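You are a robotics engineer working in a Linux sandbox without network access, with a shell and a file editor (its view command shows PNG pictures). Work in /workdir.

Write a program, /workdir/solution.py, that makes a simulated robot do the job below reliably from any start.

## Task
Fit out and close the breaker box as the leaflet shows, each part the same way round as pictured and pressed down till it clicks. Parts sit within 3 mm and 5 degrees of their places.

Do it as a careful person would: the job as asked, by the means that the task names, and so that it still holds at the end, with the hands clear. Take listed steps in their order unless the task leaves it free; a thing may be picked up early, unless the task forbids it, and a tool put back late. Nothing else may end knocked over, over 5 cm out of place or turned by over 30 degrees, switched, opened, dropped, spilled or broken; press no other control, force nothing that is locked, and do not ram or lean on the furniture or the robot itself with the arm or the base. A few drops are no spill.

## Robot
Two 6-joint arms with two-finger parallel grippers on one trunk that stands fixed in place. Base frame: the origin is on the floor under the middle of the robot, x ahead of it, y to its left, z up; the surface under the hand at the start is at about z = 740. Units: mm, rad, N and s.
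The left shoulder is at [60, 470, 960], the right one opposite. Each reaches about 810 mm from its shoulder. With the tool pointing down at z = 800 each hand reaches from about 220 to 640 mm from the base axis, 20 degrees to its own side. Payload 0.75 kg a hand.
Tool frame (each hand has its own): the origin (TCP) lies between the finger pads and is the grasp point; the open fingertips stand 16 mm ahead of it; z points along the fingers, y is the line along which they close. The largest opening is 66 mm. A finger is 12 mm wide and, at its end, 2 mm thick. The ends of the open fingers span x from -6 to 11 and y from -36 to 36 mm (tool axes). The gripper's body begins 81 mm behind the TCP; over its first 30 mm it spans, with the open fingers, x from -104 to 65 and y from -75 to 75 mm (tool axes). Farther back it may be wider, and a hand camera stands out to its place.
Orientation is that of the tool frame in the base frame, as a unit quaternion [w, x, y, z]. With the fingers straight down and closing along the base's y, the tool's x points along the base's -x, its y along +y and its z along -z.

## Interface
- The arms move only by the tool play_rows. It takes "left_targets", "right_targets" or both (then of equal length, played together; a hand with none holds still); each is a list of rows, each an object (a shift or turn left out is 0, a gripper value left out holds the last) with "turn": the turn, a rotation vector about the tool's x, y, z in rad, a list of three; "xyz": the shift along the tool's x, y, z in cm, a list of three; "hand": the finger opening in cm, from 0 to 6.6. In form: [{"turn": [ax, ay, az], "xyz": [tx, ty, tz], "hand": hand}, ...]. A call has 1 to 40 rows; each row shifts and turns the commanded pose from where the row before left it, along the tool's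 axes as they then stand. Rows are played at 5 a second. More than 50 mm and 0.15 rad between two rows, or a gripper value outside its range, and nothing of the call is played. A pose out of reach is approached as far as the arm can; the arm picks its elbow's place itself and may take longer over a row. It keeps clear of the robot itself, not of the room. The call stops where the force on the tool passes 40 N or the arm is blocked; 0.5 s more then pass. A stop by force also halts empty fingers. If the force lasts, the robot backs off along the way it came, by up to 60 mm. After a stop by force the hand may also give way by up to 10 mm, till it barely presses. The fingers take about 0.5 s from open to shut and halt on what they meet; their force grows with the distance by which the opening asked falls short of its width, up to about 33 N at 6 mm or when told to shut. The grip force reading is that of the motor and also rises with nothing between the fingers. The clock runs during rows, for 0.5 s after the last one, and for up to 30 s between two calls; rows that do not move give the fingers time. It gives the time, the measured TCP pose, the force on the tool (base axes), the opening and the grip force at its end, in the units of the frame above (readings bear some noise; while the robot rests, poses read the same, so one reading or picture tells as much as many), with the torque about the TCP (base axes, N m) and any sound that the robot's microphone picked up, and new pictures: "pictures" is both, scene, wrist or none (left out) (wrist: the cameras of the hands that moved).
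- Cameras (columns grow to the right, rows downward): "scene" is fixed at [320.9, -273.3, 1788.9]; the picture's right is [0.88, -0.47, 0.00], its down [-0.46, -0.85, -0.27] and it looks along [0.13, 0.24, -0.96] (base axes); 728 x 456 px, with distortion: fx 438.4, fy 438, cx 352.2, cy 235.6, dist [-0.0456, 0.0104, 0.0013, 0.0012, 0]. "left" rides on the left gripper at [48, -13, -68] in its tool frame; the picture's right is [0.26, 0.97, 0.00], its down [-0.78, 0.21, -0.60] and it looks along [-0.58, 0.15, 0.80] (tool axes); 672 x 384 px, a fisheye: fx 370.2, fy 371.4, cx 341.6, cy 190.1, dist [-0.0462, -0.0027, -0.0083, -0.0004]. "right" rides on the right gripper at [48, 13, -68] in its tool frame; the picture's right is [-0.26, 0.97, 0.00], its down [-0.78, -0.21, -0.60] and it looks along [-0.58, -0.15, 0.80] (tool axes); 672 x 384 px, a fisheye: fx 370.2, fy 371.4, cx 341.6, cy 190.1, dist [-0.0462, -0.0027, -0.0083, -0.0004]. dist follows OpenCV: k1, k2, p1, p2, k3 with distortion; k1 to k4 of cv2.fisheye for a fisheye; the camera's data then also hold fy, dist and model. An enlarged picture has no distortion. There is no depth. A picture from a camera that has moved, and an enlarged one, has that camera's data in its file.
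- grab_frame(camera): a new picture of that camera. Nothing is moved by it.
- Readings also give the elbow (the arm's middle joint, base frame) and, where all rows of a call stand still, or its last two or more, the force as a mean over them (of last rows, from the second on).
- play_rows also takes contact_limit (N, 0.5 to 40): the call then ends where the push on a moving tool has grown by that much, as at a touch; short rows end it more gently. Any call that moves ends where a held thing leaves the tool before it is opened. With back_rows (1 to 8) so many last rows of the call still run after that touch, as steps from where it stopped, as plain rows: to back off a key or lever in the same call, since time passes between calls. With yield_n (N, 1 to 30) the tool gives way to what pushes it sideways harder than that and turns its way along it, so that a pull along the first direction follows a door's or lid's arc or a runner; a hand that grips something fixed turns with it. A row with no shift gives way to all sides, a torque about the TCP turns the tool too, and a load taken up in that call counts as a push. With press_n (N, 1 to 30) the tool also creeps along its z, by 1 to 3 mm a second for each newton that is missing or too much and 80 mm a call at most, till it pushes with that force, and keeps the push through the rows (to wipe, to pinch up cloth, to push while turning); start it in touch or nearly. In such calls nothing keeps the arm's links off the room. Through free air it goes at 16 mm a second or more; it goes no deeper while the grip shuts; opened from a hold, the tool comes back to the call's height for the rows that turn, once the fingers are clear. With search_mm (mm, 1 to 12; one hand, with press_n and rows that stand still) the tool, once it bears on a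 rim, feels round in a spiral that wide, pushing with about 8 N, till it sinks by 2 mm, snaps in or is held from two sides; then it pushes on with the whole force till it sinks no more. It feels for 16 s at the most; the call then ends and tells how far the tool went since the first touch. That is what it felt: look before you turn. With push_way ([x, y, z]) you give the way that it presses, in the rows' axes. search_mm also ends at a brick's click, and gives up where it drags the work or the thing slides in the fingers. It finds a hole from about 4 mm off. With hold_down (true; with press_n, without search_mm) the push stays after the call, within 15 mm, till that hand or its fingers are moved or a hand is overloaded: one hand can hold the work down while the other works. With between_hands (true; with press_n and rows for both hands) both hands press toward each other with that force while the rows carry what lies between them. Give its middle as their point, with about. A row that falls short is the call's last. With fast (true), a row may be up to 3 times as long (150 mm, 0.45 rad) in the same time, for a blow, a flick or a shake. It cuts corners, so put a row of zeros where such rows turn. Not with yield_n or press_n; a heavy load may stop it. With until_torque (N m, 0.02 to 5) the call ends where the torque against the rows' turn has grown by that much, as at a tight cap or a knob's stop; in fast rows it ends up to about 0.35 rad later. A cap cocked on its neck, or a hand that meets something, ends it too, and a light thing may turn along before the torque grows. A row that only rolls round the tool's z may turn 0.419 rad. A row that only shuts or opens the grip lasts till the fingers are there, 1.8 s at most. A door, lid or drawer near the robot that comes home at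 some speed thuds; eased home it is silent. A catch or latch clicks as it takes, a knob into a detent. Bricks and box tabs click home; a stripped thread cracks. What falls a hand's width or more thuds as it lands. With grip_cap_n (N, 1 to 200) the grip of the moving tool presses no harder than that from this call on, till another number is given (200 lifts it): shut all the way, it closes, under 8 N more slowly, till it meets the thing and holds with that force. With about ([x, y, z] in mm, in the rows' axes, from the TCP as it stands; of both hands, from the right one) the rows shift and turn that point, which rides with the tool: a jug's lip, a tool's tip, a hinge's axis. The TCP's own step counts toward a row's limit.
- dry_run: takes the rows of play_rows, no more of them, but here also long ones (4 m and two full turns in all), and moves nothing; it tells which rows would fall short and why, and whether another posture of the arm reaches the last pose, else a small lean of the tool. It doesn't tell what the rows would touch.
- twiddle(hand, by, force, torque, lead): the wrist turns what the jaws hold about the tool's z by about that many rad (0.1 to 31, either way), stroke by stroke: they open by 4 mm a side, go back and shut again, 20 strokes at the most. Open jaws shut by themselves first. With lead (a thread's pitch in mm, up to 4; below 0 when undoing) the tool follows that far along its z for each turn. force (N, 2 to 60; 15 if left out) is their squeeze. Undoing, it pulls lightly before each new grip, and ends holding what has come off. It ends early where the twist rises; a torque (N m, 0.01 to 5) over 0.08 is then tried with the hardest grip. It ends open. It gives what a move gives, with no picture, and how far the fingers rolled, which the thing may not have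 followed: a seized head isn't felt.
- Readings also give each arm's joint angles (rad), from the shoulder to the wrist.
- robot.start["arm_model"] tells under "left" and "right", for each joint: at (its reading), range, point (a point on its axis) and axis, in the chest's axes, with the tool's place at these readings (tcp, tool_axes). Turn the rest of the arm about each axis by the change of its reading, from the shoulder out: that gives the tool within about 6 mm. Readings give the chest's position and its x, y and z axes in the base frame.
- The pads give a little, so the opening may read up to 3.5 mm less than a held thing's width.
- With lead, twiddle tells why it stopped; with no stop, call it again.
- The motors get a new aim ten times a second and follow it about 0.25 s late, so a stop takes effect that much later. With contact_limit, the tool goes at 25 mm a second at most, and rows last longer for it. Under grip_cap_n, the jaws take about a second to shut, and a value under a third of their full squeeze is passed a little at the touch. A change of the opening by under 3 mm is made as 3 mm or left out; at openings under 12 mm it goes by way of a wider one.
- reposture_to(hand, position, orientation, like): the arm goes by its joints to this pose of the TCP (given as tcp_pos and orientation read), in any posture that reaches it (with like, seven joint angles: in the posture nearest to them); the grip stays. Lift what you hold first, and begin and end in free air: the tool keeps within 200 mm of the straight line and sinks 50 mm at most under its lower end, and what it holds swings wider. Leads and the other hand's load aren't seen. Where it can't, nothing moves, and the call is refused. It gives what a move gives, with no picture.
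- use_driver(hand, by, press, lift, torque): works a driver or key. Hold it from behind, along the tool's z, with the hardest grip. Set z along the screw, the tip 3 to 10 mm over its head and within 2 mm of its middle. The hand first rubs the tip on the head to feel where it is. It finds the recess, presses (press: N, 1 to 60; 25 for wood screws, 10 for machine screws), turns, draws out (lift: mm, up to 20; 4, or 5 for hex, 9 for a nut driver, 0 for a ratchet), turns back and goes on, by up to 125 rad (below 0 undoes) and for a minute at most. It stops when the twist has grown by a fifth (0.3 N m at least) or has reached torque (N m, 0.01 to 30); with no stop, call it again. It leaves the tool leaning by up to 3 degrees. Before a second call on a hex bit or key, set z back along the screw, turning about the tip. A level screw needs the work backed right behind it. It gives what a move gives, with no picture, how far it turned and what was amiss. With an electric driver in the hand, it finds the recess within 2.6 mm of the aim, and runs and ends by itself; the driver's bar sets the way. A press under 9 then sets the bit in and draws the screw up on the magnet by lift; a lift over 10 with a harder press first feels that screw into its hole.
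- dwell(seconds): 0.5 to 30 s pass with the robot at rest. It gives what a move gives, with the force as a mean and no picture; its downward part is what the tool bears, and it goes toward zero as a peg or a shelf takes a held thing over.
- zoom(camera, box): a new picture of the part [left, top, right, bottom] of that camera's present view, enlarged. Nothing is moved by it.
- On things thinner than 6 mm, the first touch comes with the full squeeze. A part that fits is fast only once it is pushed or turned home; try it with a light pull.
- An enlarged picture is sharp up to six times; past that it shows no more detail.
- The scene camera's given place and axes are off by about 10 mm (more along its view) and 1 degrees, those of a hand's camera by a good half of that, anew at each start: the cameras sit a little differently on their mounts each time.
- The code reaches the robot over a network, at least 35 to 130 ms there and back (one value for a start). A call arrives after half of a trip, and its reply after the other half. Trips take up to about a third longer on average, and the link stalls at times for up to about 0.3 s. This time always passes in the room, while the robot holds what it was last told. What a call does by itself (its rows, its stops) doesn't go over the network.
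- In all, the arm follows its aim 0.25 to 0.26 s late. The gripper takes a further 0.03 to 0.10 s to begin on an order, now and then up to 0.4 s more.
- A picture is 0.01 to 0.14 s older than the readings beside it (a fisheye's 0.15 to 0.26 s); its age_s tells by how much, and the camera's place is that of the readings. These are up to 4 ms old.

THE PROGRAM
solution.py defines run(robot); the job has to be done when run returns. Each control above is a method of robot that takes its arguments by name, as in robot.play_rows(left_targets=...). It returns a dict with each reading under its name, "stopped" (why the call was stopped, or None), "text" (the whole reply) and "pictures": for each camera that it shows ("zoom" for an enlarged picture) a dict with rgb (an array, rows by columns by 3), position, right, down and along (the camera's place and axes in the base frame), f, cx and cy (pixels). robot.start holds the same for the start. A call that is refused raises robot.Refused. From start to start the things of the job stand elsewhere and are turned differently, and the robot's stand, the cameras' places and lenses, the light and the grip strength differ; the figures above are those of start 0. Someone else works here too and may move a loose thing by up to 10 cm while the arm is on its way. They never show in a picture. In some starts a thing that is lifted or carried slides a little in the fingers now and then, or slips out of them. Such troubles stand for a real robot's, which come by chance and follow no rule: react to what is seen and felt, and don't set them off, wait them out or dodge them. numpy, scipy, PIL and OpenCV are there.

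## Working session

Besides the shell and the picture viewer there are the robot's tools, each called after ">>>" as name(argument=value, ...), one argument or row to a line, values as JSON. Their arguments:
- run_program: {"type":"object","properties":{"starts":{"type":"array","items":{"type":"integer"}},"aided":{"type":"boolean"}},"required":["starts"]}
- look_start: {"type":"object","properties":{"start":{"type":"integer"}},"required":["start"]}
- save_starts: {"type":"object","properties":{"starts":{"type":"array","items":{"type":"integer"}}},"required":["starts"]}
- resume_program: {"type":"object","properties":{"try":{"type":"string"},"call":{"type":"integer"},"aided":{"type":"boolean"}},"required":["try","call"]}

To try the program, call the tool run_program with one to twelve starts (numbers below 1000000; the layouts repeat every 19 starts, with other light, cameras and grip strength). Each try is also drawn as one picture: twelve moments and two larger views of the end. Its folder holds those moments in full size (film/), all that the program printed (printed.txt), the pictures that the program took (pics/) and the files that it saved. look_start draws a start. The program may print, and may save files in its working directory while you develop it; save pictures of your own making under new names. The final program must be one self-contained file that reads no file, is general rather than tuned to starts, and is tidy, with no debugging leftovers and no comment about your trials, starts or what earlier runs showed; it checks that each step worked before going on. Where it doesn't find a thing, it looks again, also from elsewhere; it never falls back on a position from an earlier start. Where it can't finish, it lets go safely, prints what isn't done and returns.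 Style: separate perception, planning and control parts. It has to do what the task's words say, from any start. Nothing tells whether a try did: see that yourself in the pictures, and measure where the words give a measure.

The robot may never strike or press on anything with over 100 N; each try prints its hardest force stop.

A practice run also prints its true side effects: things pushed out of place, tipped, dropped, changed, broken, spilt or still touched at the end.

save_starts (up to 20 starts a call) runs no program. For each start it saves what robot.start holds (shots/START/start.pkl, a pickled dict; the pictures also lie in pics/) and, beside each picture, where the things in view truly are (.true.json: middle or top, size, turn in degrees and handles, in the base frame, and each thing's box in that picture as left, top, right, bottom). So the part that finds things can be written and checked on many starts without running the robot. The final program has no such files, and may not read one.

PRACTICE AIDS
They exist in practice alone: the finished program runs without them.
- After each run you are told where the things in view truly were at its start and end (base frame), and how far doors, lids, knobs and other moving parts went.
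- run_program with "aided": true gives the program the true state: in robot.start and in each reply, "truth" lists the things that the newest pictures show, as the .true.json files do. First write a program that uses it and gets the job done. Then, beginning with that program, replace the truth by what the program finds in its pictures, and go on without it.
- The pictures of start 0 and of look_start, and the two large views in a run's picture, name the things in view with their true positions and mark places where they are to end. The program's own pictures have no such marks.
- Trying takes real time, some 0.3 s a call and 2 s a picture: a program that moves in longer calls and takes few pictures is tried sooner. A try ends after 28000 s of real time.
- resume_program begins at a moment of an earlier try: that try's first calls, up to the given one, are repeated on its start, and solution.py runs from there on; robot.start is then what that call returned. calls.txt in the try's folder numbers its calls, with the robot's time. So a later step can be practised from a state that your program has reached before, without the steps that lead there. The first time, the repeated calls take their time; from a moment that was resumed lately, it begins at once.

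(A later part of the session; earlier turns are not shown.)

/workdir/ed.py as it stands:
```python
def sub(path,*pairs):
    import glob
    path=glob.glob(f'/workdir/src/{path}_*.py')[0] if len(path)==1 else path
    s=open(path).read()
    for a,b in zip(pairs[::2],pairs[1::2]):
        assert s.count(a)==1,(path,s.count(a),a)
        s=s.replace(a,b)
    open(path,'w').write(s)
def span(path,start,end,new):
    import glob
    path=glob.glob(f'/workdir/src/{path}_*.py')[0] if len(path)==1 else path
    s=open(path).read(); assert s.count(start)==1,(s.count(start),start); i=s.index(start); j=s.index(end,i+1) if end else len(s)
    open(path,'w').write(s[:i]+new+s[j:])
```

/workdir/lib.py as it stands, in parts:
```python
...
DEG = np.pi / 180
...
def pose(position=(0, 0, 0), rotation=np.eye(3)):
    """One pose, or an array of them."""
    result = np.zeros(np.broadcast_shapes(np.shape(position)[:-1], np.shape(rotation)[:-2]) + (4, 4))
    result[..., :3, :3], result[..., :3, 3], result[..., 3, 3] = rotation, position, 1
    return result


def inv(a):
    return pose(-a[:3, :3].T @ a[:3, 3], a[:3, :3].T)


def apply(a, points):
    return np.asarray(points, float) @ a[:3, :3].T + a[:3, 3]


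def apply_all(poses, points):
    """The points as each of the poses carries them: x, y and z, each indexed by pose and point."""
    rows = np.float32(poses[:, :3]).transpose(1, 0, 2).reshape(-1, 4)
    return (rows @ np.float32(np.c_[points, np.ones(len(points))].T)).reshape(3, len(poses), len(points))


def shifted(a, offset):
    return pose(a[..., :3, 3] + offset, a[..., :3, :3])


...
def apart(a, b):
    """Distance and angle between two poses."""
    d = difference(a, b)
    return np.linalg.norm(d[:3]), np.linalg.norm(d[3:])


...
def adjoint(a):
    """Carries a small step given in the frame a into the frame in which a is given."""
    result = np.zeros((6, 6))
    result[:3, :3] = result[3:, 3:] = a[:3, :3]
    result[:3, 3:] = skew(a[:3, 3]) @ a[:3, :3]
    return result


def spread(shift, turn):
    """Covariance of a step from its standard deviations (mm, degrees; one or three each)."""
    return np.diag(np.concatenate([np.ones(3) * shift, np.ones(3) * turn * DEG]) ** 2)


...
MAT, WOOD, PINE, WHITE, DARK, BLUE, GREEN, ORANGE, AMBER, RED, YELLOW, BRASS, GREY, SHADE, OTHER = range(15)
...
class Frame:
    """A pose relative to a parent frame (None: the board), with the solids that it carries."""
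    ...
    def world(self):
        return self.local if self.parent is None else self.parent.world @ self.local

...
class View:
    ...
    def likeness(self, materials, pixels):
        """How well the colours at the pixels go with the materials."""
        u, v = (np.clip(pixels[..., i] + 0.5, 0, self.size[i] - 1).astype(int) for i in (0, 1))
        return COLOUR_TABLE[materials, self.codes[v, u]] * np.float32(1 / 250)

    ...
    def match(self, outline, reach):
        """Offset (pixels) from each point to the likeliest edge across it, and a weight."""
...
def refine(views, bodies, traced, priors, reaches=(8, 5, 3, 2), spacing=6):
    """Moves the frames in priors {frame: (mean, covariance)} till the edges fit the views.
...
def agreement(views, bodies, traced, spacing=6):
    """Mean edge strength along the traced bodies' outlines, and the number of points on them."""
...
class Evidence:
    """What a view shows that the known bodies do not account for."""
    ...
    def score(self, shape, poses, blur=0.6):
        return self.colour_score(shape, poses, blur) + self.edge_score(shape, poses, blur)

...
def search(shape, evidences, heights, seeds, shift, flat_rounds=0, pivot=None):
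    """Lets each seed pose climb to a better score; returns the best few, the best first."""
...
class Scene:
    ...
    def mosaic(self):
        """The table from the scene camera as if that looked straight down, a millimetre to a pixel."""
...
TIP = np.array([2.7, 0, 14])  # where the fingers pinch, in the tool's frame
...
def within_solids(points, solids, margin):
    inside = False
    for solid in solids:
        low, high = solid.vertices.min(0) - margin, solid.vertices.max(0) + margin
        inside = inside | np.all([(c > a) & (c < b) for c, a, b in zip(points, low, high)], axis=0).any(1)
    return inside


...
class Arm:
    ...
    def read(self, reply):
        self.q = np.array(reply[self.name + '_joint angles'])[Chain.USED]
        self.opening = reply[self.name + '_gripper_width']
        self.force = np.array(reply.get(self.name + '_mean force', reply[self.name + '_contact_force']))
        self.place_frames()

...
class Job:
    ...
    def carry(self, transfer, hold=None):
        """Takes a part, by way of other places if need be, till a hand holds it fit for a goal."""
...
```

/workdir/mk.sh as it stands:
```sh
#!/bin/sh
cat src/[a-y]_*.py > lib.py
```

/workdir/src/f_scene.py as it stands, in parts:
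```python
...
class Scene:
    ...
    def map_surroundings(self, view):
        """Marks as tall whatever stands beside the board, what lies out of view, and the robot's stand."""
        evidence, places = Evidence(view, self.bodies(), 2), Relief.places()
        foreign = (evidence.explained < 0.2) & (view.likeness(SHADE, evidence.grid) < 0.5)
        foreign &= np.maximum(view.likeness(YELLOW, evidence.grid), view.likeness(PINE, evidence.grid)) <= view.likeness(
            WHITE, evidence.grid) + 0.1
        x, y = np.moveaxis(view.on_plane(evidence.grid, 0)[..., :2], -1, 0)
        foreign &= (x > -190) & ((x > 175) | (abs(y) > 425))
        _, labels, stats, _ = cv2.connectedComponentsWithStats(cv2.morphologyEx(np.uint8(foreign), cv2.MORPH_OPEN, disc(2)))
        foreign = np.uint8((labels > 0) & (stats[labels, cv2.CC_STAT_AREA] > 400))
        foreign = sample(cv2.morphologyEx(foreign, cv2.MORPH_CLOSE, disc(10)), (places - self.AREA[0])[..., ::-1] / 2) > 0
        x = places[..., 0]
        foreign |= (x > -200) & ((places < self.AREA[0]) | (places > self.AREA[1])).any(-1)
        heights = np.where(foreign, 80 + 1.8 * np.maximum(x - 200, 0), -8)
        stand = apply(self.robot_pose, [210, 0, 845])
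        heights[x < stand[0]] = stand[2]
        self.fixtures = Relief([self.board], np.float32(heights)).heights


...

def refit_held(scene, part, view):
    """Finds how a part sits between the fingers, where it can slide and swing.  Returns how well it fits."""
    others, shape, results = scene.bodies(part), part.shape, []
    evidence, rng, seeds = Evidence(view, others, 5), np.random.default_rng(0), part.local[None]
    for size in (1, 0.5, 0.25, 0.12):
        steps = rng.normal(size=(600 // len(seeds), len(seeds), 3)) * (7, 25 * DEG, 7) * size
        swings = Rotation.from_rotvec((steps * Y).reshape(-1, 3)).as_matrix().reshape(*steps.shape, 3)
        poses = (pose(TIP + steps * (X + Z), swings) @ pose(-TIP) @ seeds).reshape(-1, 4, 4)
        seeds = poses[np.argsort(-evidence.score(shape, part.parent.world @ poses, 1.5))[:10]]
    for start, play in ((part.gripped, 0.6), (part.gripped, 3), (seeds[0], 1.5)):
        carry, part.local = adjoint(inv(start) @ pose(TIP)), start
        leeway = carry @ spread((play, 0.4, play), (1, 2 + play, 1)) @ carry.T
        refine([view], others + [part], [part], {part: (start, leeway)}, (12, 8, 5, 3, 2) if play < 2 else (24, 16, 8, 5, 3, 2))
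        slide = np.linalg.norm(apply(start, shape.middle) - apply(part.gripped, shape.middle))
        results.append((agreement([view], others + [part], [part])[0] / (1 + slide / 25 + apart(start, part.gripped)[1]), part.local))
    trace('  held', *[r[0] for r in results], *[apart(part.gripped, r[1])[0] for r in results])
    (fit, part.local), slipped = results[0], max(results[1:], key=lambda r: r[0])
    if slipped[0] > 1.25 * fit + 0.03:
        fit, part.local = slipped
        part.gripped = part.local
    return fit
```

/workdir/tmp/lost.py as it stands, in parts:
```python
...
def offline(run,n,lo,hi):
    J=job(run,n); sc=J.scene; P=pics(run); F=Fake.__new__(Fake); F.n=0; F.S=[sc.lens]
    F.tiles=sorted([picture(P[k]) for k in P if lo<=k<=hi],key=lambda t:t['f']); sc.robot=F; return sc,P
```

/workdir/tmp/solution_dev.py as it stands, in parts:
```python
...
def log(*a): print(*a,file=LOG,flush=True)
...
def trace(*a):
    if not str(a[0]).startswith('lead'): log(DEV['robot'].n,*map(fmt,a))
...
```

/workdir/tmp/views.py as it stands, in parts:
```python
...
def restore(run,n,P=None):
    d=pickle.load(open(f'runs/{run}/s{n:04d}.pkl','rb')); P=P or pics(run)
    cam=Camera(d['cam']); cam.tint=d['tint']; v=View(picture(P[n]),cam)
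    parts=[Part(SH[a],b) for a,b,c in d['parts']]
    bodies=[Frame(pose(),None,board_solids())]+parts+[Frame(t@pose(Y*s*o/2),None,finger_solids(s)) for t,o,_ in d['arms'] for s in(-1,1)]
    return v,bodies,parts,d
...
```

View /workdir/tmp/m.png

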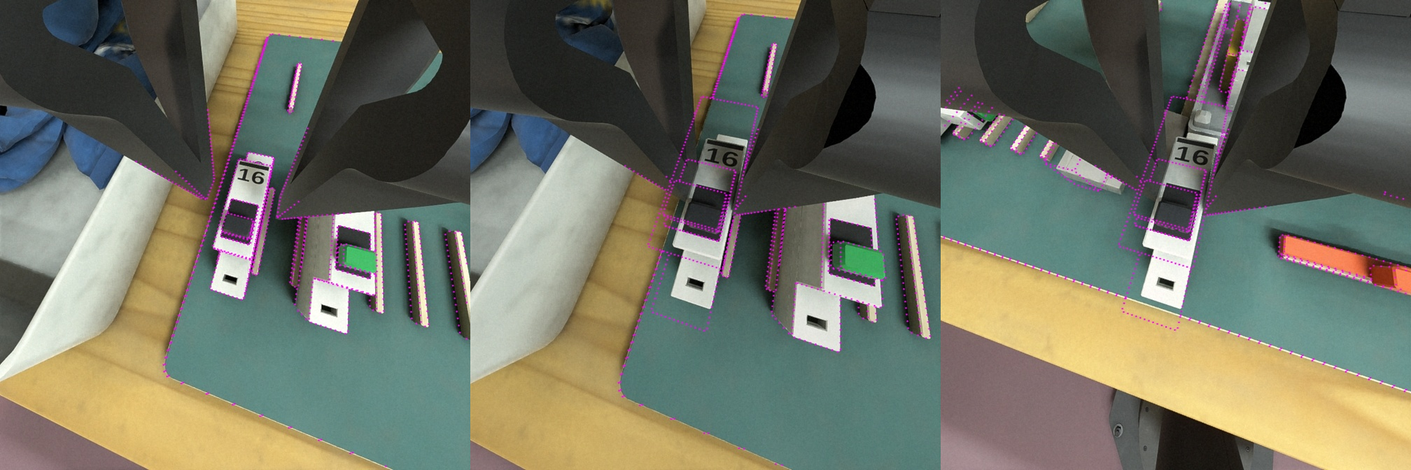

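```bash
cd /workdir && grep -E "^(459|467) +held" runs/027_start105/log.txt; cat > tmp/x.py <<'E'
import glob,re,collections,numpy as np
S=collections.defaultdict(list)
for r in sorted(glob.glob('runs/02[3457]_start*')):
    L=open(r+'/log.txt').read().split('\n'); last=None
    for l in L:
        m=re.match(r'(\d+) +held (\S+) (\S+) (\S+) (\S+) (\S+) (\S+)',l)
        if m: last=list(map(float,m.groups()))
        m=re.match(r'(\d+) +carrying <(.{7}).*?err \[(.*?)\]',l)
        if m and last:
            e=np.linalg.norm(np.fromstring(m.group(3),sep=' ')); f=last[1] if max(last[2:4])<=1.25*last[1]+.03 else max(last[2:4])
            S[m.group(2)].append((f,e,r[5:],m.group(1),last[1:]))
for k,v in S.items():
    f=np.array([a[0] for a in v]); print(k,len(v),np.percentile(f,[1,5,25,50]).round(2))
    for a in v:
        if a[1]>3.5 or a[0]<0.13: print('     ',a[0],round(a[1],1),*a[2:])
E
python3 - < tmp/x.py
```

```text
459   held 0.23 0.22 0.13 0.94 1.65 29.31
467   held 0.20 0.21 0.24 1.13 1.78 24.68
cable e 513 [0.27 0.34 0.4  0.44]
      0.41 3.8 023_start51 274 [0.41, 0.38, 0.43, 0.47, 1.42, 4.13]
      0.41 3.6 023_start53 147 [0.41, 0.45, 0.23, 0.07, 1.98, 13.59]
      0.47 6.6 023_start58 283 [0.35, 0.35, 0.47, 0.32, 0.3, 8.71]
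      0.36 5.1 023_start58 287 [0.36, 0.45, 0.3, 0.15, 4.22, 7.54]
      0.36 4.2 025_start37 90 [0.36, 0.32, 0.1, 0.24, 2.6, 24.17]
      0.19 4.3 025_start73 398 [0.19, 0.19, 0.1, 0.31, 0.67, 12.79]
      0.5 3.8 027_start97 85 [0.5, 0.54, 0.34, 0.97, 1.89, 6.71]
neutral 157 [0.14 0.24 0.32 0.36]
      0.37 4.1 024_start54 332 [0.37, 0.37, 0.22, 1.09, 1.54, 9.0]
      0.23 3.7 027_start106 352 [0.23, 0.31, 0.05, 0.33, 3.45, 12.61]
      0.07 21.5 027_start97 649 [0.02, 0.06, 0.07, 0.09, 2.31, 5.33]
      0.07 1.6 027_start97 653 [0.07, 0.08, 0.08, 0.18, 1.2, 1.16]
earth b 108 [0.24 0.27 0.33 0.37]
main sw 183 [0.28 0.31 0.37 0.42]
      0.29 4.1 023_start52 468 [0.29, 0.31, 0.35, 0.62, 0.62, 1.29]
safety  238 [0.28 0.31 0.38 0.44]
orange  119 [0.13 0.28 0.35 0.38]
      0.15 8.3 027_start98 596 [0.08, 0.15, 0.07, 0.32, 1.86, 8.28]
      0.13 9.1 027_start98 610 [0.13, 0.12, 0.09, 0.26, 1.95, 54.33]
      0.16 8.5 027_start98 617 [0.16, 0.16, 0.05, 0.36, 2.29, 56.03]
      0.15 8.6 027_start98 638 [0.15, 0.12, 0.14, 1.23, 1.86, 28.35]
      0.09 9.3 027_start98 642 [0.09, 0.13, 0.02, 0.43, 2.03, 33.27]
black b 285 [0.23 0.3  0.37 0.42]
      0.36 4.1 023_start58 778 [0.36, 0.47, 0.35, 0.78, 5.25, 30.59]
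      0.29 14.9 024_start85 1140 [0.16, 0.29, 0.03, 1.25, 7.0, 91.87]
      0.28 15.3 024_start85 1146 [0.28, 0.29, 0.05, 1.48, 1.63, 79.39]
      0.23 26.9 027_start105 459 [0.23, 0.22, 0.13, 0.94, 1.65, 29.31]
      0.2 25.0 027_start105 467 [0.2, 0.21, 0.24, 1.13, 1.78, 24.68]
      0.12 17.2 027_start95 779 [0.12, 0.12, 0.14, 0.37, 1.83, 23.42]
      0.19 8.6 027_start98 927 [0.19, 0.19, 0.2, 0.87, 0.97, 9.76]
green b 300 [0.27 0.3  0.34 0.39]
busbar  104 [0.24 0.26 0.31 0.36]
cover [ 64 [0.33 0.35 0.42 0.47]
      0.4 14.5 024_start74 886 [0.4, 0.37, 0.31, 1.11, 6.45, 11.27]
      0.37 14.7 024_start74 891 [0.37, 0.4, 0.24, 1.71, 8.08, 14.64]
blankin 155 [0.25 0.32 0.41 0.48]
      0.44 24.6 023_start56 1175 [0.3, 0.31, 0.44, 0.34, 1.22, 25.21]
      0.24 6.9 023_start56 1181 [0.12, 0.12, 0.24, 0.48, 0.47, 25.33]
      0.34 7.1 023_start56 1187 [0.24, 0.34, 0.29, 0.08, 0.25, 7.7]
      0.3 6.9 023_start56 1191 [0.3, 0.3, 0.21, 0.1, 0.14, 1.64]
      0.43 6.4 023_start56 1196 [0.43, 0.43, 0.22, 0.12, 0.31, 12.01]
      0.41 3.9 025_start57 1010 [0.41, 0.46, 0.48, 0.39, 2.73, 2.42]
      0.46 4.3 025_start57 1014 [0.46, 0.53, 0.51, 0.38, 2.92, 2.87]
      0.49 5.0 027_start101 771 [0.35, 0.49, 0.15, 0.39, 2.52, 22.94]
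      0.47 5.5 027_start101 784 [0.47, 0.48, 0.07, 0.23, 0.81, 22.82]
```

```bash
cd /workdir && cat > tmp/held.py <<'E'
exec(open('tmp/views.py').read())
class Sc:
    def __init__(s,b): s.b=b
    def bodies(s,without=None): return [x for x in s.b if x is not without]
def case(run,n):
    v,bodies,parts,d=restore(run,n)
    l=[l for l in open(f'runs/{run}/log.txt') if l.startswith(f'{n}   carrying')][0]
    mid=np.fromstring(re.search(r'\[(.*?)\]',l).group(1),sep=' '); err=np.fromstring(re.search(r'err \[(.*?)\]',l).group(1),sep=' ')
    part=min(parts,key=lambda p:np.linalg.norm(p.middle-mid)); truth=part.middle-err
    tool,op,_=[a for a in d['arms'] if a[2]][0]; hand=Frame(tool)
    part.local=inv(tool)@part.local; part.parent=hand; part.gripped=part.local
    return Sc(bodies),part,v,truth,op,re.search(r' t(\S+)',l).group(1)
CASES=[('027_start98',596),('027_start98',610),('027_start98',638),('027_start98',927),('024_start85',1140),('024_start85',1146),('027_start105',459),('027_start105',467),('027_start95',779),('024_start74',886),('025_start73',398),('027_start106',352),('023_start56',1181),('023_start52',468),('023_start58',778)]
E
cat > tmp/x.py <<'E'
exec(open('tmp/held.py').read())
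ims=[]
for run,n in CASES:
    sc,part,v,truth,op,t=case(run,n); e0=part.middle-truth
    others=sc.bodies(part); f0=agreement([v],others+[part],[part])[0]
    start=part.local; res=[]
    evidence,rng=Evidence(v,others,5),np.random.default_rng(0); t0=time.time()
    for drop in (0,12,24,36):
        seeds=(inv(part.parent.world)@shifted(part.parent.world@start,-drop*Z))[None]
        for size in (1, 0.5, 0.25, 0.12):
            steps = rng.normal(size=(600 // len(seeds), len(seeds), 3)) * (7, 25 * DEG, 7) * size*.6
            swings = Rotation.from_rotvec((steps * Y).reshape(-1, 3)).as_matrix().reshape(*steps.shape, 3)
            poses = (pose(TIP + steps * (X + Z), swings) @ pose(-TIP) @ seeds).reshape(-1, 4, 4)
            sco=evidence.score(part.shape, part.parent.world @ poses, 1.5); seeds = poses[np.argsort(-sco)[:10]]
        for s,play in ((seeds[0],1.5),(inv(part.parent.world)@shifted(part.parent.world@start,-drop*Z),3)):
            carry, part.local = adjoint(inv(s) @ pose(TIP)), s
            leeway = carry @ spread((play, 0.4, play), (1, 2 + play, 1)) @ carry.T
            refine([v], others + [part], [part], {part: (s, leeway)}, (12, 8, 5, 3, 2) if play<2 else (24,16,8,5,3,2))
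            res.append('%.2f/%.0f'%(agreement([v], others + [part], [part])[0],np.linalg.norm(part.middle-truth)))
    print(run,n,part.shape.name[:6],op,t,e0.round(),'%.2f'%f0,*res,'%.1fs'%(time.time()-t0))
E
./mk.sh; python3 - < tmp/x.py
```

```text
027_start98 596 orange 44.2 4/4 [ 0. -1.  8.] 0.15 0.11/17 0.18/8 0.40/5 0.42/1 0.27/4 0.00/17 0.12/57 0.00/28 0.6s
027_start98 610 orange 44.2 3/2 [ 0. -1.  9.] 0.13 0.11/12 0.13/7 0.33/12 0.41/0 0.14/35 0.31/14 0.12/53 0.00/27 0.6s
027_start98 638 orange 44.2 2/1 [ 0. -1.  9.] 0.15 0.12/11 0.18/8 0.32/12 0.44/1 0.41/10 0.09/17 0.19/52 0.00/27 0.6s
027_start98 927 black  17.1 1/1 [0. 0. 9.] 0.19 0.34/1 0.21/10 0.32/1 0.33/1 0.28/1 0.13/15 0.10/27 0.10/26 0.7s
024_start85 1140 black  44.2 8/38 [-1. 12. -9.] 0.32 0.40/6 0.32/15 0.28/22 0.15/22 0.15/36 0.42/36 0.17/52 0.00/47 0.4s
024_start85 1146 black  44.2 3/34 [-0. 12. -9.] 0.31 0.35/6 0.33/15 0.30/9 0.15/26 0.30/36 0.08/36 0.22/53 0.00/47 0.4s
027_start105 459 black  16.7 2/0 [-0. -0. 27.] 0.23 0.20/8 0.23/29 0.55/1 0.33/12 0.26/2 0.54/1 0.27/2 0.56/0 0.4s
027_start105 467 black  16.7 2/2 [-1.  1. 25.] 0.20 0.26/10 0.23/22 0.50/2 0.40/7 0.42/7 0.57/1 0.29/11 0.41/6 0.5s
027_start95 779 black  16.8 1/1 [ 3.  0. 17.] 0.12 0.39/1 0.12/17 0.39/1 0.41/0 0.39/1 0.40/1 0.35/2 0.20/16 0.5s
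024_start74 886 cover 7.5 2/2 [ -2. -14.   3.] 0.40 0.45/5 0.37/9 0.48/3 0.38/16 0.16/14 0.08/23 0.13/22 0.08/34 1.1s
025_start73 398 cable  13.2 177/10 [ 1. -2.  4.] 0.19 0.13/15 0.20/4 0.07/14 0.07/9 0.08/22 0.04/19 0.09/30 0.02/33 0.4s
027_start106 352 neutra 10.8 3/3 [0. 0. 4.] 0.23 0.14/7 0.32/1 0.23/4 0.30/3 0.27/5 0.12/19 0.13/21 0.08/33 0.4s
023_start56 1181 blanki 48.9 29/20 [ 0.  2. -6.] 0.24 0.39/5 0.40/5 0.37/4 0.26/17 0.26/21 0.12/30 0.26/21 0.00/42 0.5s
023_start52 468 main s 44.5 90/90 [ 1. -4.  0.] 0.30 0.44/4 0.42/4 0.44/4 0.13/14 0.26/3 0.06/27 0.25/16 0.10/33 0.6s
023_start58 778 black  44.3 4/4 [1. 1. 4.] 0.39 0.38/10 0.60/1 0.36/15 0.44/3 0.30/24 0.32/17 0.25/31 0.11/34 0.6s
```

```bash
cd /workdir && grep -n "COLOURS" -B1 -A16 src/d_vision* | sed -n 1,60p; cat tmp/lost.py | head -30
```

```text
7-# and the range of its log brightness.
8:COLOURS = {MAT: (-0.325, -0.02, 0.035, 0.04, 3.3, 5.2), WOOD: (0.155, -0.47, 0.04, 0.06, 3.6, 5.6),
9-           PINE: (0.02, -0.17, 0.035, 0.04, 4.1, 5.7), WHITE: (-0.05, -0.01, 0.045, 0.04, 4.3, 6.0),
10-           DARK: (-0.03, -0.01, 0.07, 0.06, 2.0, 4.6), BLUE: (-0.72, 0.42, 0.12, 0.18, 3.2, 5.3),
11-           GREEN: (-0.88, -0.44, 0.07, 0.22, 3.4, 5.4), ORANGE: (0.6, -0.37, 0.13, 0.1, 3.6, 5.3),
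12-           AMBER: (0.5, -1.05, 0.1, 0.2, 3.6, 5.4), RED: (1.08, -0.17, 0.1, 0.15, 2.8, 4.7),
13-           YELLOW: (0.09, -1.05, 0.07, 0.18, 3.9, 5.7), BRASS: (0.05, -0.3, 0.09, 0.25, 3.2, 5.6),
14-           GREY: (-0.05, 0.02, 0.07, 0.06, 2.2, 4.85), SHADE: (-0.05, -0.15, 0.2, 0.2, 2.0, 4.15)}
15-HUE_STEP, HUE_BINS, SHADE_STEP, SHADE_BINS = 0.02, 160, 0.15, 42
16-GLARE = 0  # the code of an overexposed pixel
17-
18-
19-def colour_table():
20-    """For each material and each quantised colour: how well they go together (0 to 250)."""
21-    hues = (np.arange(HUE_BINS) - HUE_BINS // 2) * HUE_STEP
22-    a, b, shade = np.meshgrid(hues, hues, np.arange(SHADE_BINS) * SHADE_STEP, indexing='ij')
23-    table = np.full((OTHER + 1, a.size), 125, np.uint8)
24-    grain = 1.8 * np.exp(-shade)
25:    for material, (red, blue, across, along, darkest, brightest) in COLOURS.items():
26-        c, s = unit([red, blue])
27-        distance = ((((a - red) * c + (b - blue) * s) / np.hypot(along, grain)) ** 2
28-                    + (((a - red) * s - (b - blue) * c) / np.hypot(across, grain)) ** 2
29-                    + ((shade - np.clip(shade, darkest, brightest)) / 0.09) ** 2)
30-        table[material] = (250 / (1 + (distance / 7) ** 2)).ravel()
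31-    table[[WHITE, PINE], GLARE] = 250
32-    return table
33-
34-
35-COLOUR_TABLE = colour_table()
36-
37-
38-def hue_and_shade(rgb):
39-    log = np.log(rgb.astype(np.float32) + 8)
40-    return cv2.transform(log, np.float32([[1, -1, 0], [0, -1, 1], [0, 1, 0]]))
41-
--
57-        guess = np.array(max(itertools.product(shifts, shifts, [0]), key=fit))
58:    mat = colours[np.linalg.norm((colours - guess)[:, :2] - COLOURS[MAT][:2], axis=1) < 0.08]
59-    if len(mat) < 0.05 * len(colours):
60-        return guess
61:    return np.r_[np.median(mat[:, :2], axis=0) - COLOURS[MAT][:2], np.percentile(mat[:, 2], 70) - 4.86]
62-
63-
64-class Frame:
65-    """A pose relative to a parent frame (None: the board), with the solids that it carries."""
66-
67-    def __init__(self, local, parent=None, solids=()):
68-        self.local, self.parent, self.solids = local, parent, list(solids)
69-
70-    @property
71-    def world(self):
72-        return self.local if self.parent is None else self.parent.world @ self.local
73-
74-    def chain(self):
75-        return [self] + (self.parent.chain() if self.parent else [])
76-
77-    def attach(self, parent):
exec(open('tmp/views.py').read())
from fake import Fake
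def offline(run,n,lo,hi):
    J=job(run,n); sc=J.scene; P=pics(run); F=Fake.__new__(Fake); F.n=0; F.S=[sc.lens]
    F.tiles=sorted([picture(P[k]) for k in P if lo<=k<=hi],key=lambda t:t['f']); sc.robot=F; return sc,P
```

```bash
cd /workdir && cat > tmp/x.py <<'E'
exec(open('tmp/lost.py').read())
ims=[]
for run in ['027_start108','027_start95','027_start99','027_start106','027_start111','027_start112','025_start77','025_start62','027_start97','027_start101']:
    L=open(f'runs/{run}/log.txt').read(); n=int(re.search(r'survey v(\d+)',L).group(1)); j=int(re.search(r'(\d+) =====',L).group(1))
    sc,P=offline(run,j,7,15); sc.arms=[]; view=sc.mosaic(); ev=Evidence(view,sc.bodies(),2); lk=lambda m:view.likeness(m,ev.grid)
    a=(ev.explained<0.2); b=lk(SHADE)<0.5; c=np.maximum(lk(YELLOW),lk(PINE))<=lk(WHITE)+0.1; g=lk(GREY)>0.5
    im=view.rgb[::2,::2][:a.shape[0],:a.shape[1]].copy()
    im[a&b&c]=(255,0,0); im[a&~b&g]=(0,0,255); im[a&~b&~g]=(0,255,255); im[a&b&~c]=(0,255,0); ims.append(im[::-1,::-1,::-1])
cv2.imwrite('tmp/m.png',np.vstack([np.hstack(ims[i:i+2]) for i in range(0,len(ims),2)]))
E
python3 - < tmp/x.py
```

```text
(no output)
```

View /workdir/tmp/m.png

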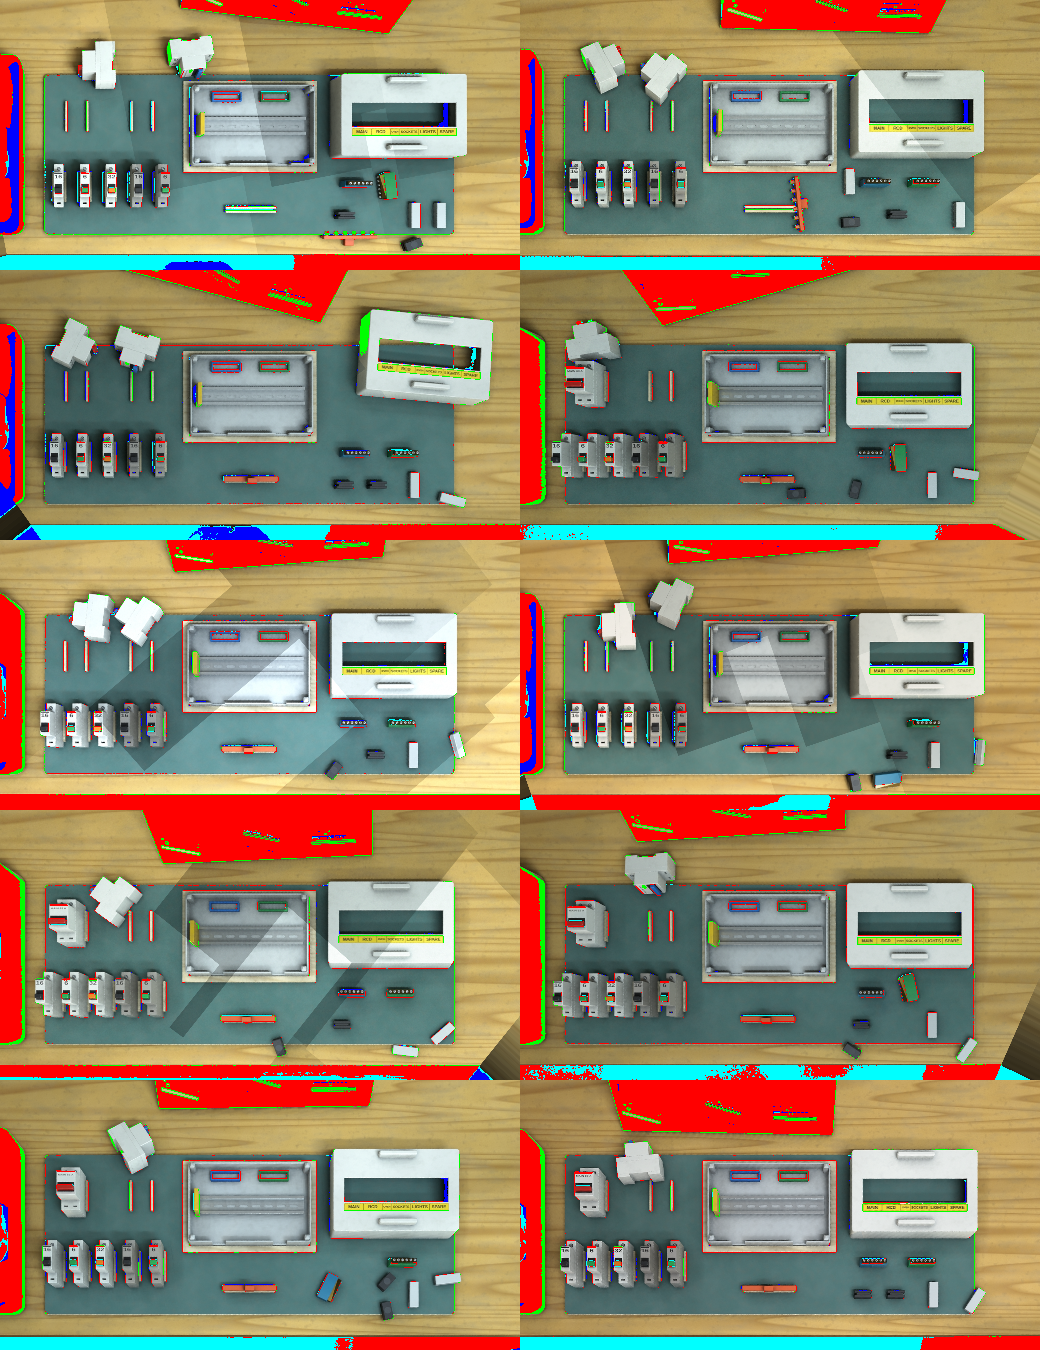

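```bash
cd /workdir && cat > tmp/x.py <<'E'
from ed import *
sub('f',"foreign = (evidence.explained < 0.2) & (view.likeness(SHADE, evidence.grid) < 0.5)","foreign = evidence.explained < 0.2")
s=open('src/f_scene.py').read(); i=s.index('def refit_held')
s=s[:i]+'''def refit_held(scene, part, view):
    """Finds how a part sits between the fingers, where it can swing and slide, downward above all."""
    others, shape, hand, results = scene.bodies(part), part.shape, part.parent.world, []
    evidence, rng = Evidence(view, others, 5), np.random.default_rng(0)
    seeds = sunk = pose(np.outer((0, -10, -20, -30), hand[2, :3])) @ part.gripped
    for size in (1, 0.5, 0.25, 0.12):
        steps = rng.normal(size=(800 // len(seeds), len(seeds), 3)) * (6, 22 * DEG, 6) * size
        swings = Rotation.from_rotvec((steps * Y).reshape(-1, 3)).as_matrix().reshape(*steps.shape, 3)
        poses = (pose(TIP + steps * (X + Z), swings) @ pose(-TIP) @ seeds).reshape(-1, 4, 4)
        seeds = poses[np.argsort(-evidence.score(shape, hand @ poses, 1.5))[:10]]
    for start, play in [(part.gripped, 0.6), (seeds[0], 1.5)] + [(placed, 3) for placed in sunk]:
        carry, part.local = adjoint(inv(start) @ pose(TIP)), start
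        leeway = carry @ spread((play, 0.4, play), (1, 2 + play, 1)) @ carry.T
        refine([view], others + [part], [part], {part: (start, leeway)}, (12, 8, 5, 3, 2) if play < 2 else (24, 16, 8, 5, 3, 2))
        slide = hand[:3, :3] @ (apply(start, shape.middle) - apply(part.gripped, shape.middle))
        oddness = np.linalg.norm(slide / (25, 25, 25 if slide[2] > 0 else 70)) + apart(start, part.gripped)[1]
        if not results or np.linalg.norm(apply(part.local, shape.skin)[:, ::2] - TIP[::2], axis=1).min() < 5:
            results.append((agreement([view], others + [part], [part])[0] / (1 + oddness), part.local))
    trace('  held', *[r[0] for r in results], '|', *[apart(part.gripped, r[1])[0] for r in results])
    (fit, part.local), (best_fit, best) = results[0], max(results, key=lambda r: r[0])
    if best_fit > 1.25 * fit + 0.03:
        part.local = part.gripped = best
'''
open('src/f_scene.py','w').write(s)
E
python3 - < tmp/x.py; grep -n "refit_held" src/*; ./mk.sh; cat > tmp/x.py <<'E'
exec(open('tmp/held.py').read())
out=[]
lib.trace=lambda *a: out.append(' '.join('%.2f'%x if isinstance(x,float) else str(x) for x in a))
for run,n in CASES:
    sc,part,v,truth,op,t=case(run,n); e0=part.middle-truth; t0=time.time(); refit_held(sc,part,v)
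    print(run,n,part.shape.name[:6],e0.round(),(part.middle-truth).round(),out[-1],'%.1f'%(time.time()-t0))
E
python3 - < tmp/x.py
```

```text
src/f_scene.py:263:def refit_held(scene, part, view):
src/i_skills.py:19:            refit_held(self.scene, arm.load, view)
027_start98 596 orange [ 0. -1.  8.] [  0.   0. -13.]   held 0.16 0.29 | 0.77 21.09 0.3
027_start98 610 orange [ 0. -1.  9.] [  0.   1. -11.]   held 0.14 0.27 | 0.06 20.63 0.3
027_start98 638 orange [ 0. -1.  9.] [  0.  -0. -12.]   held 0.15 0.25 | 0.27 20.93 0.3
027_start98 927 black  [0. 0. 9.] [0. 0. 9.]   held 0.19 0.08 | 0.04 30.09 0.3
024_start85 1140 black  [-1. 12. -9.] [-1. 11. -9.]   held 0.32 0.32 0.15 | 0.27 0.29 8.35 0.3
024_start85 1146 black  [-0. 12. -9.] [-0. 12. -9.]   held 0.32 0.33 0.14 | 0.26 0.68 13.09 0.3
027_start105 459 black  [-0. -0. 27.] [-0. -0. 27.]   held 0.23 | 0.28 0.2
027_start105 467 black  [-1.  1. 25.] [-1.  1. 25.]   held 0.20 0.25 | 0.33 32.36 0.3
027_start95 779 black  [ 3.  0. 17.] [ 3.  0. 17.]   held 0.13 | 0.15 0.2
024_start74 886 cover [ -2. -14.   3.] [ -2. -14.   2.]   held 0.40 0.37 0.34 | 0.17 7.43 2.29 0.5
025_start73 398 cable  [ 1. -2.  4.] [ 1. -2.  4.]   held 0.20 0.11 0.10 | 0.21 13.06 9.22 0.2
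027_start106 352 neutra [0. 0. 4.] [0. 0. 4.]   held 0.24 0.11 | 0.12 19.10 0.2
023_start56 1181 blanki [ 0.  2. -6.] [-0.  1. -5.]   held 0.28 0.31 0.40 | 0.35 2.20 2.40 0.2
023_start52 468 main s [ 1. -4.  0.] [ 0. -4.  0.]   held 0.42 0.04 | 0.25 19.78 0.2
023_start58 778 black  [1. 1. 4.] [ 0.  0. -1.]   held 0.40 0.60 0.51 0.28 | 0.30 4.96 4.70 17.31 0.3
```

```bash
cd /workdir && grep -n "skin" src/b_models.py; python3 - <<'E'
from ed import *
sub('f',"""        if not results or np.linalg.norm(apply(part.local, shape.skin)[:, ::2] - TIP[::2], axis=1).min() < 5:
            results.append(""","        results.append(")
E
./mk.sh; python3 - < tmp/x.py
```

```text
196:        self.skin = np.vstack([self.corners, self.edge_points])
027_start98 596 orange [ 0. -1.  8.] [ 0. -0. -1.]   held 0.16 0.05 0.18 0.36 0.29 0.00 | 0.77 89.99 1.42 9.13 21.09 30.00 0.4
027_start98 610 orange [ 0. -1.  9.] [ 0. -0.  0.]   held 0.14 0.03 0.13 0.37 0.27 0.00 | 0.06 95.58 1.87 9.06 20.63 30.00 0.4
027_start98 638 orange [ 0. -1.  9.] [ 0. -0. -0.]   held 0.15 0.05 0.18 0.39 0.25 0.00 | 0.27 82.24 1.59 9.02 20.93 30.00 0.4
027_start98 927 black  [0. 0. 9.] [ 1. -1. -0.]   held 0.19 0.28 0.21 0.29 0.13 0.08 | 0.04 8.93 1.28 8.92 16.48 30.09 0.5
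024_start85 1140 black  [-1. 12. -9.] [-1. 11. -9.]   held 0.32 0.05 0.32 0.15 0.24 0.40 | 0.27 102.26 0.29 8.35 22.57 28.84 0.4
024_start85 1146 black  [-0. 12. -9.] [-0. 12. -9.]   held 0.32 0.04 0.33 0.14 0.10 0.00 | 0.26 103.66 0.68 13.09 20.04 31.08 0.4
027_start105 459 black  [-0. -0. 27.] [0. 0. 1.]   held 0.23 0.18 0.23 0.26 0.43 0.38 | 0.28 28.59 1.76 13.79 26.40 26.52 0.3
027_start105 467 black  [-1.  1. 25.] [-0.  0. -0.]   held 0.20 0.25 0.23 0.32 0.44 0.40 | 0.33 32.36 5.68 15.47 25.42 25.65 0.4
027_start95 779 black  [ 3.  0. 17.] [0. 0. 0.]   held 0.13 0.30 0.12 0.36 0.31 0.19 | 0.15 18.28 2.09 17.08 17.83 26.24 0.4
024_start74 886 cover [ -2. -14.   3.] [ -2. -14.   2.]   held 0.40 0.34 0.37 0.34 0.06 0.06 | 0.17 11.03 7.43 2.29 18.37 27.67 0.8
025_start73 398 cable  [ 1. -2.  4.] [ 1. -2.  4.]   held 0.20 0.11 0.20 0.10 0.03 0.03 | 0.21 13.06 0.10 9.22 19.30 29.89 0.3
027_start106 352 neutra [0. 0. 4.] [0. 0. 4.]   held 0.24 0.20 0.32 0.27 0.11 0.05 | 0.12 8.14 3.03 5.73 19.10 29.88 0.3
023_start56 1181 blanki [ 0.  2. -6.] [-0.  1. -5.]   held 0.28 0.31 0.40 0.23 0.14 0.03 | 0.35 2.20 2.40 8.72 19.42 29.91 0.4
023_start52 468 main s [ 1. -4.  0.] [ 0. -4.  0.]   held 0.42 0.39 0.42 0.23 0.04 0.05 | 0.25 1.05 0.40 0.62 19.78 30.87 0.4
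023_start58 778 black  [1. 1. 4.] [ 0.  0. -1.]   held 0.40 0.21 0.60 0.51 0.28 0.04 | 0.30 31.23 4.96 4.70 17.31 30.66 0.4
```

```bash
cd /workdir && python3 - <<'E'
from ed import *
sub('f',"        results.append((agreement([view], others + [part], [part])[0] / (1 + oddness)","""        if not results or within_solids(apply_all(inv(part.local)[None], TIP[None]), shape.solids, 4).any():
            results.append((agreement([view], others + [part], [part])[0] / (1 + oddness)""")
E
./mk.sh; python3 - < tmp/x.py | cut -c1-100; cat > tmp/y.py <<'E'
exec(open('tmp/held.py').read())
out=[]; cv2.setNumThreads(1)
lib.trace=lambda *a: out.append(' '.join('%.2f'%x if isinstance(x,float) else str(x) for x in a))
N=0
for r in sorted(glob.glob('runs/'+os.environ['R']+'_start*')):
    run=r[5:]
    for n in re.findall(r'^(\d+)   carrying.*err',open(r+'/log.txt').read(),re.M):
        n=int(n); sc,part,v,truth,op,t=case(run,n); e0=part.middle-truth; l0=part.local; refit_held(sc,part,v); N+=1
        if apart(l0,part.local)[0]>2.5 or apart(l0,part.local)[1]>.1: print(run,n,part.shape.name[:6],t,e0.round(),(part.middle-truth).round(),out[-1],flush=True)
print(N)
E
(R=025 python3 - < tmp/y.py > tmp/y1.log 2>&1 &) ; R=027 python3 - < tmp/y.py > tmp/y2.log 2>&1; sleep 20; cat tmp/y1.log tmp/y2.log | cut -c1-150
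```

```text
027_start98 596 orange [ 0. -1.  8.] [ 0. -0. -1.]   held 0.16 0.18 0.36 | 0.77 1.42 9.13 0.3
027_start98 610 orange [ 0. -1.  9.] [ 0. -0.  0.]   held 0.14 0.13 0.37 | 0.06 1.87 9.06 0.2
027_start98 638 orange [ 0. -1.  9.] [ 0. -0. -0.]   held 0.15 0.18 0.39 | 0.27 1.59 9.02 0.2
027_start98 927 black  [0. 0. 9.] [ 1. -1. -0.]   held 0.19 0.28 0.21 0.29 0.13 0.08 | 0.04 8.93 1.2
024_start85 1140 black  [-1. 12. -9.] [-1. 11. -9.]   held 0.32 0.32 0.15 | 0.27 0.29 8.35 0.3
024_start85 1146 black  [-0. 12. -9.] [-0. 12. -9.]   held 0.32 0.33 | 0.26 0.68 0.3
027_start105 459 black  [-0. -0. 27.] [0. 0. 1.]   held 0.23 0.18 0.23 0.26 0.43 0.38 | 0.28 28.59 1
027_start105 467 black  [-1.  1. 25.] [-0.  0. -0.]   held 0.20 0.25 0.23 0.32 0.44 0.40 | 0.33 32.3
027_start95 779 black  [ 3.  0. 17.] [0. 0. 0.]   held 0.13 0.30 0.12 0.36 0.31 0.19 | 0.15 18.28 2.
024_start74 886 cover [ -2. -14.   3.] [ -2. -14.   2.]   held 0.40 0.34 0.37 0.34 | 0.17 11.03 7.43
025_start73 398 cable  [ 1. -2.  4.] [ 1. -2.  4.]   held 0.20 0.11 0.20 0.10 | 0.21 13.06 0.10 9.22
027_start106 352 neutra [0. 0. 4.] [0. 0. 4.]   held 0.24 0.20 0.32 0.27 0.11 | 0.12 8.14 3.03 5.73 
023_start56 1181 blanki [ 0.  2. -6.] [-0.  1. -5.]   held 0.28 0.31 0.40 | 0.35 2.20 2.40 0.3
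023_start52 468 main s [ 1. -4.  0.] [ 0. -4.  0.]   held 0.42 0.39 0.42 0.23 0.04 | 0.25 1.05 0.40 
023_start58 778 black  [1. 1. 4.] [ 0.  0. -1.]   held 0.40 0.60 0.51 | 0.30 4.96 4.70 0.3
025_start65 173 cable  86/87 [-1. -1. -0.] [-1. -1. -3.]   held 0.35 0.52 0.32 | 0.17 2.50 5.42
027_start105 459 black  2/0 [-0. -0. 27.] [0. 0. 1.]   held 0.23 0.18 0.23 0.26 0.43 0.38 | 0.28 28.59 1.76 13.79 26.40 26.52
027_start105 467 black  2/2 [-1.  1. 25.] [-0.  0. -0.]   held 0.20 0.25 0.23 0.32 0.44 0.40 | 0.33 32.36 5.68 15.47 25.42 25.65
027_start95 779 black  1/1 [ 3.  0. 17.] [0. 0. 0.]   held 0.13 0.30 0.12 0.36 0.31 0.19 | 0.15 18.28 2.09 17.08 17.83 26.24
027_start98 596 orange 4/4 [ 0. -1.  8.] [ 0. -0. -1.]   held 0.16 0.18 0.36 | 0.77 1.42 9.13
027_start98 610 orange 3/2 [ 0. -1.  9.] [ 0. -0.  0.]   held 0.14 0.13 0.37 | 0.06 1.87 9.06
027_start98 617 orange 3/3 [ 0. -1.  8.] [-0. -0. -0.]   held 0.16 0.16 0.37 | 0.24 2.07 9.00
027_start98 638 orange 2/1 [ 0. -1.  9.] [ 0. -0. -0.]   held 0.15 0.18 0.39 | 0.27 1.59 9.02
027_start98 642 orange 4/3 [ 1. -0.  9.] [1. 1. 1.]   held 0.10 0.13 0.41 | 0.22 1.78 8.87
027_start98 927 black  1/1 [0. 0. 9.] [ 1. -1. -0.]   held 0.19 0.28 0.21 0.29 0.13 0.08 | 0.04 8.93 1.28 8.92 16.48 30.09
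622
```

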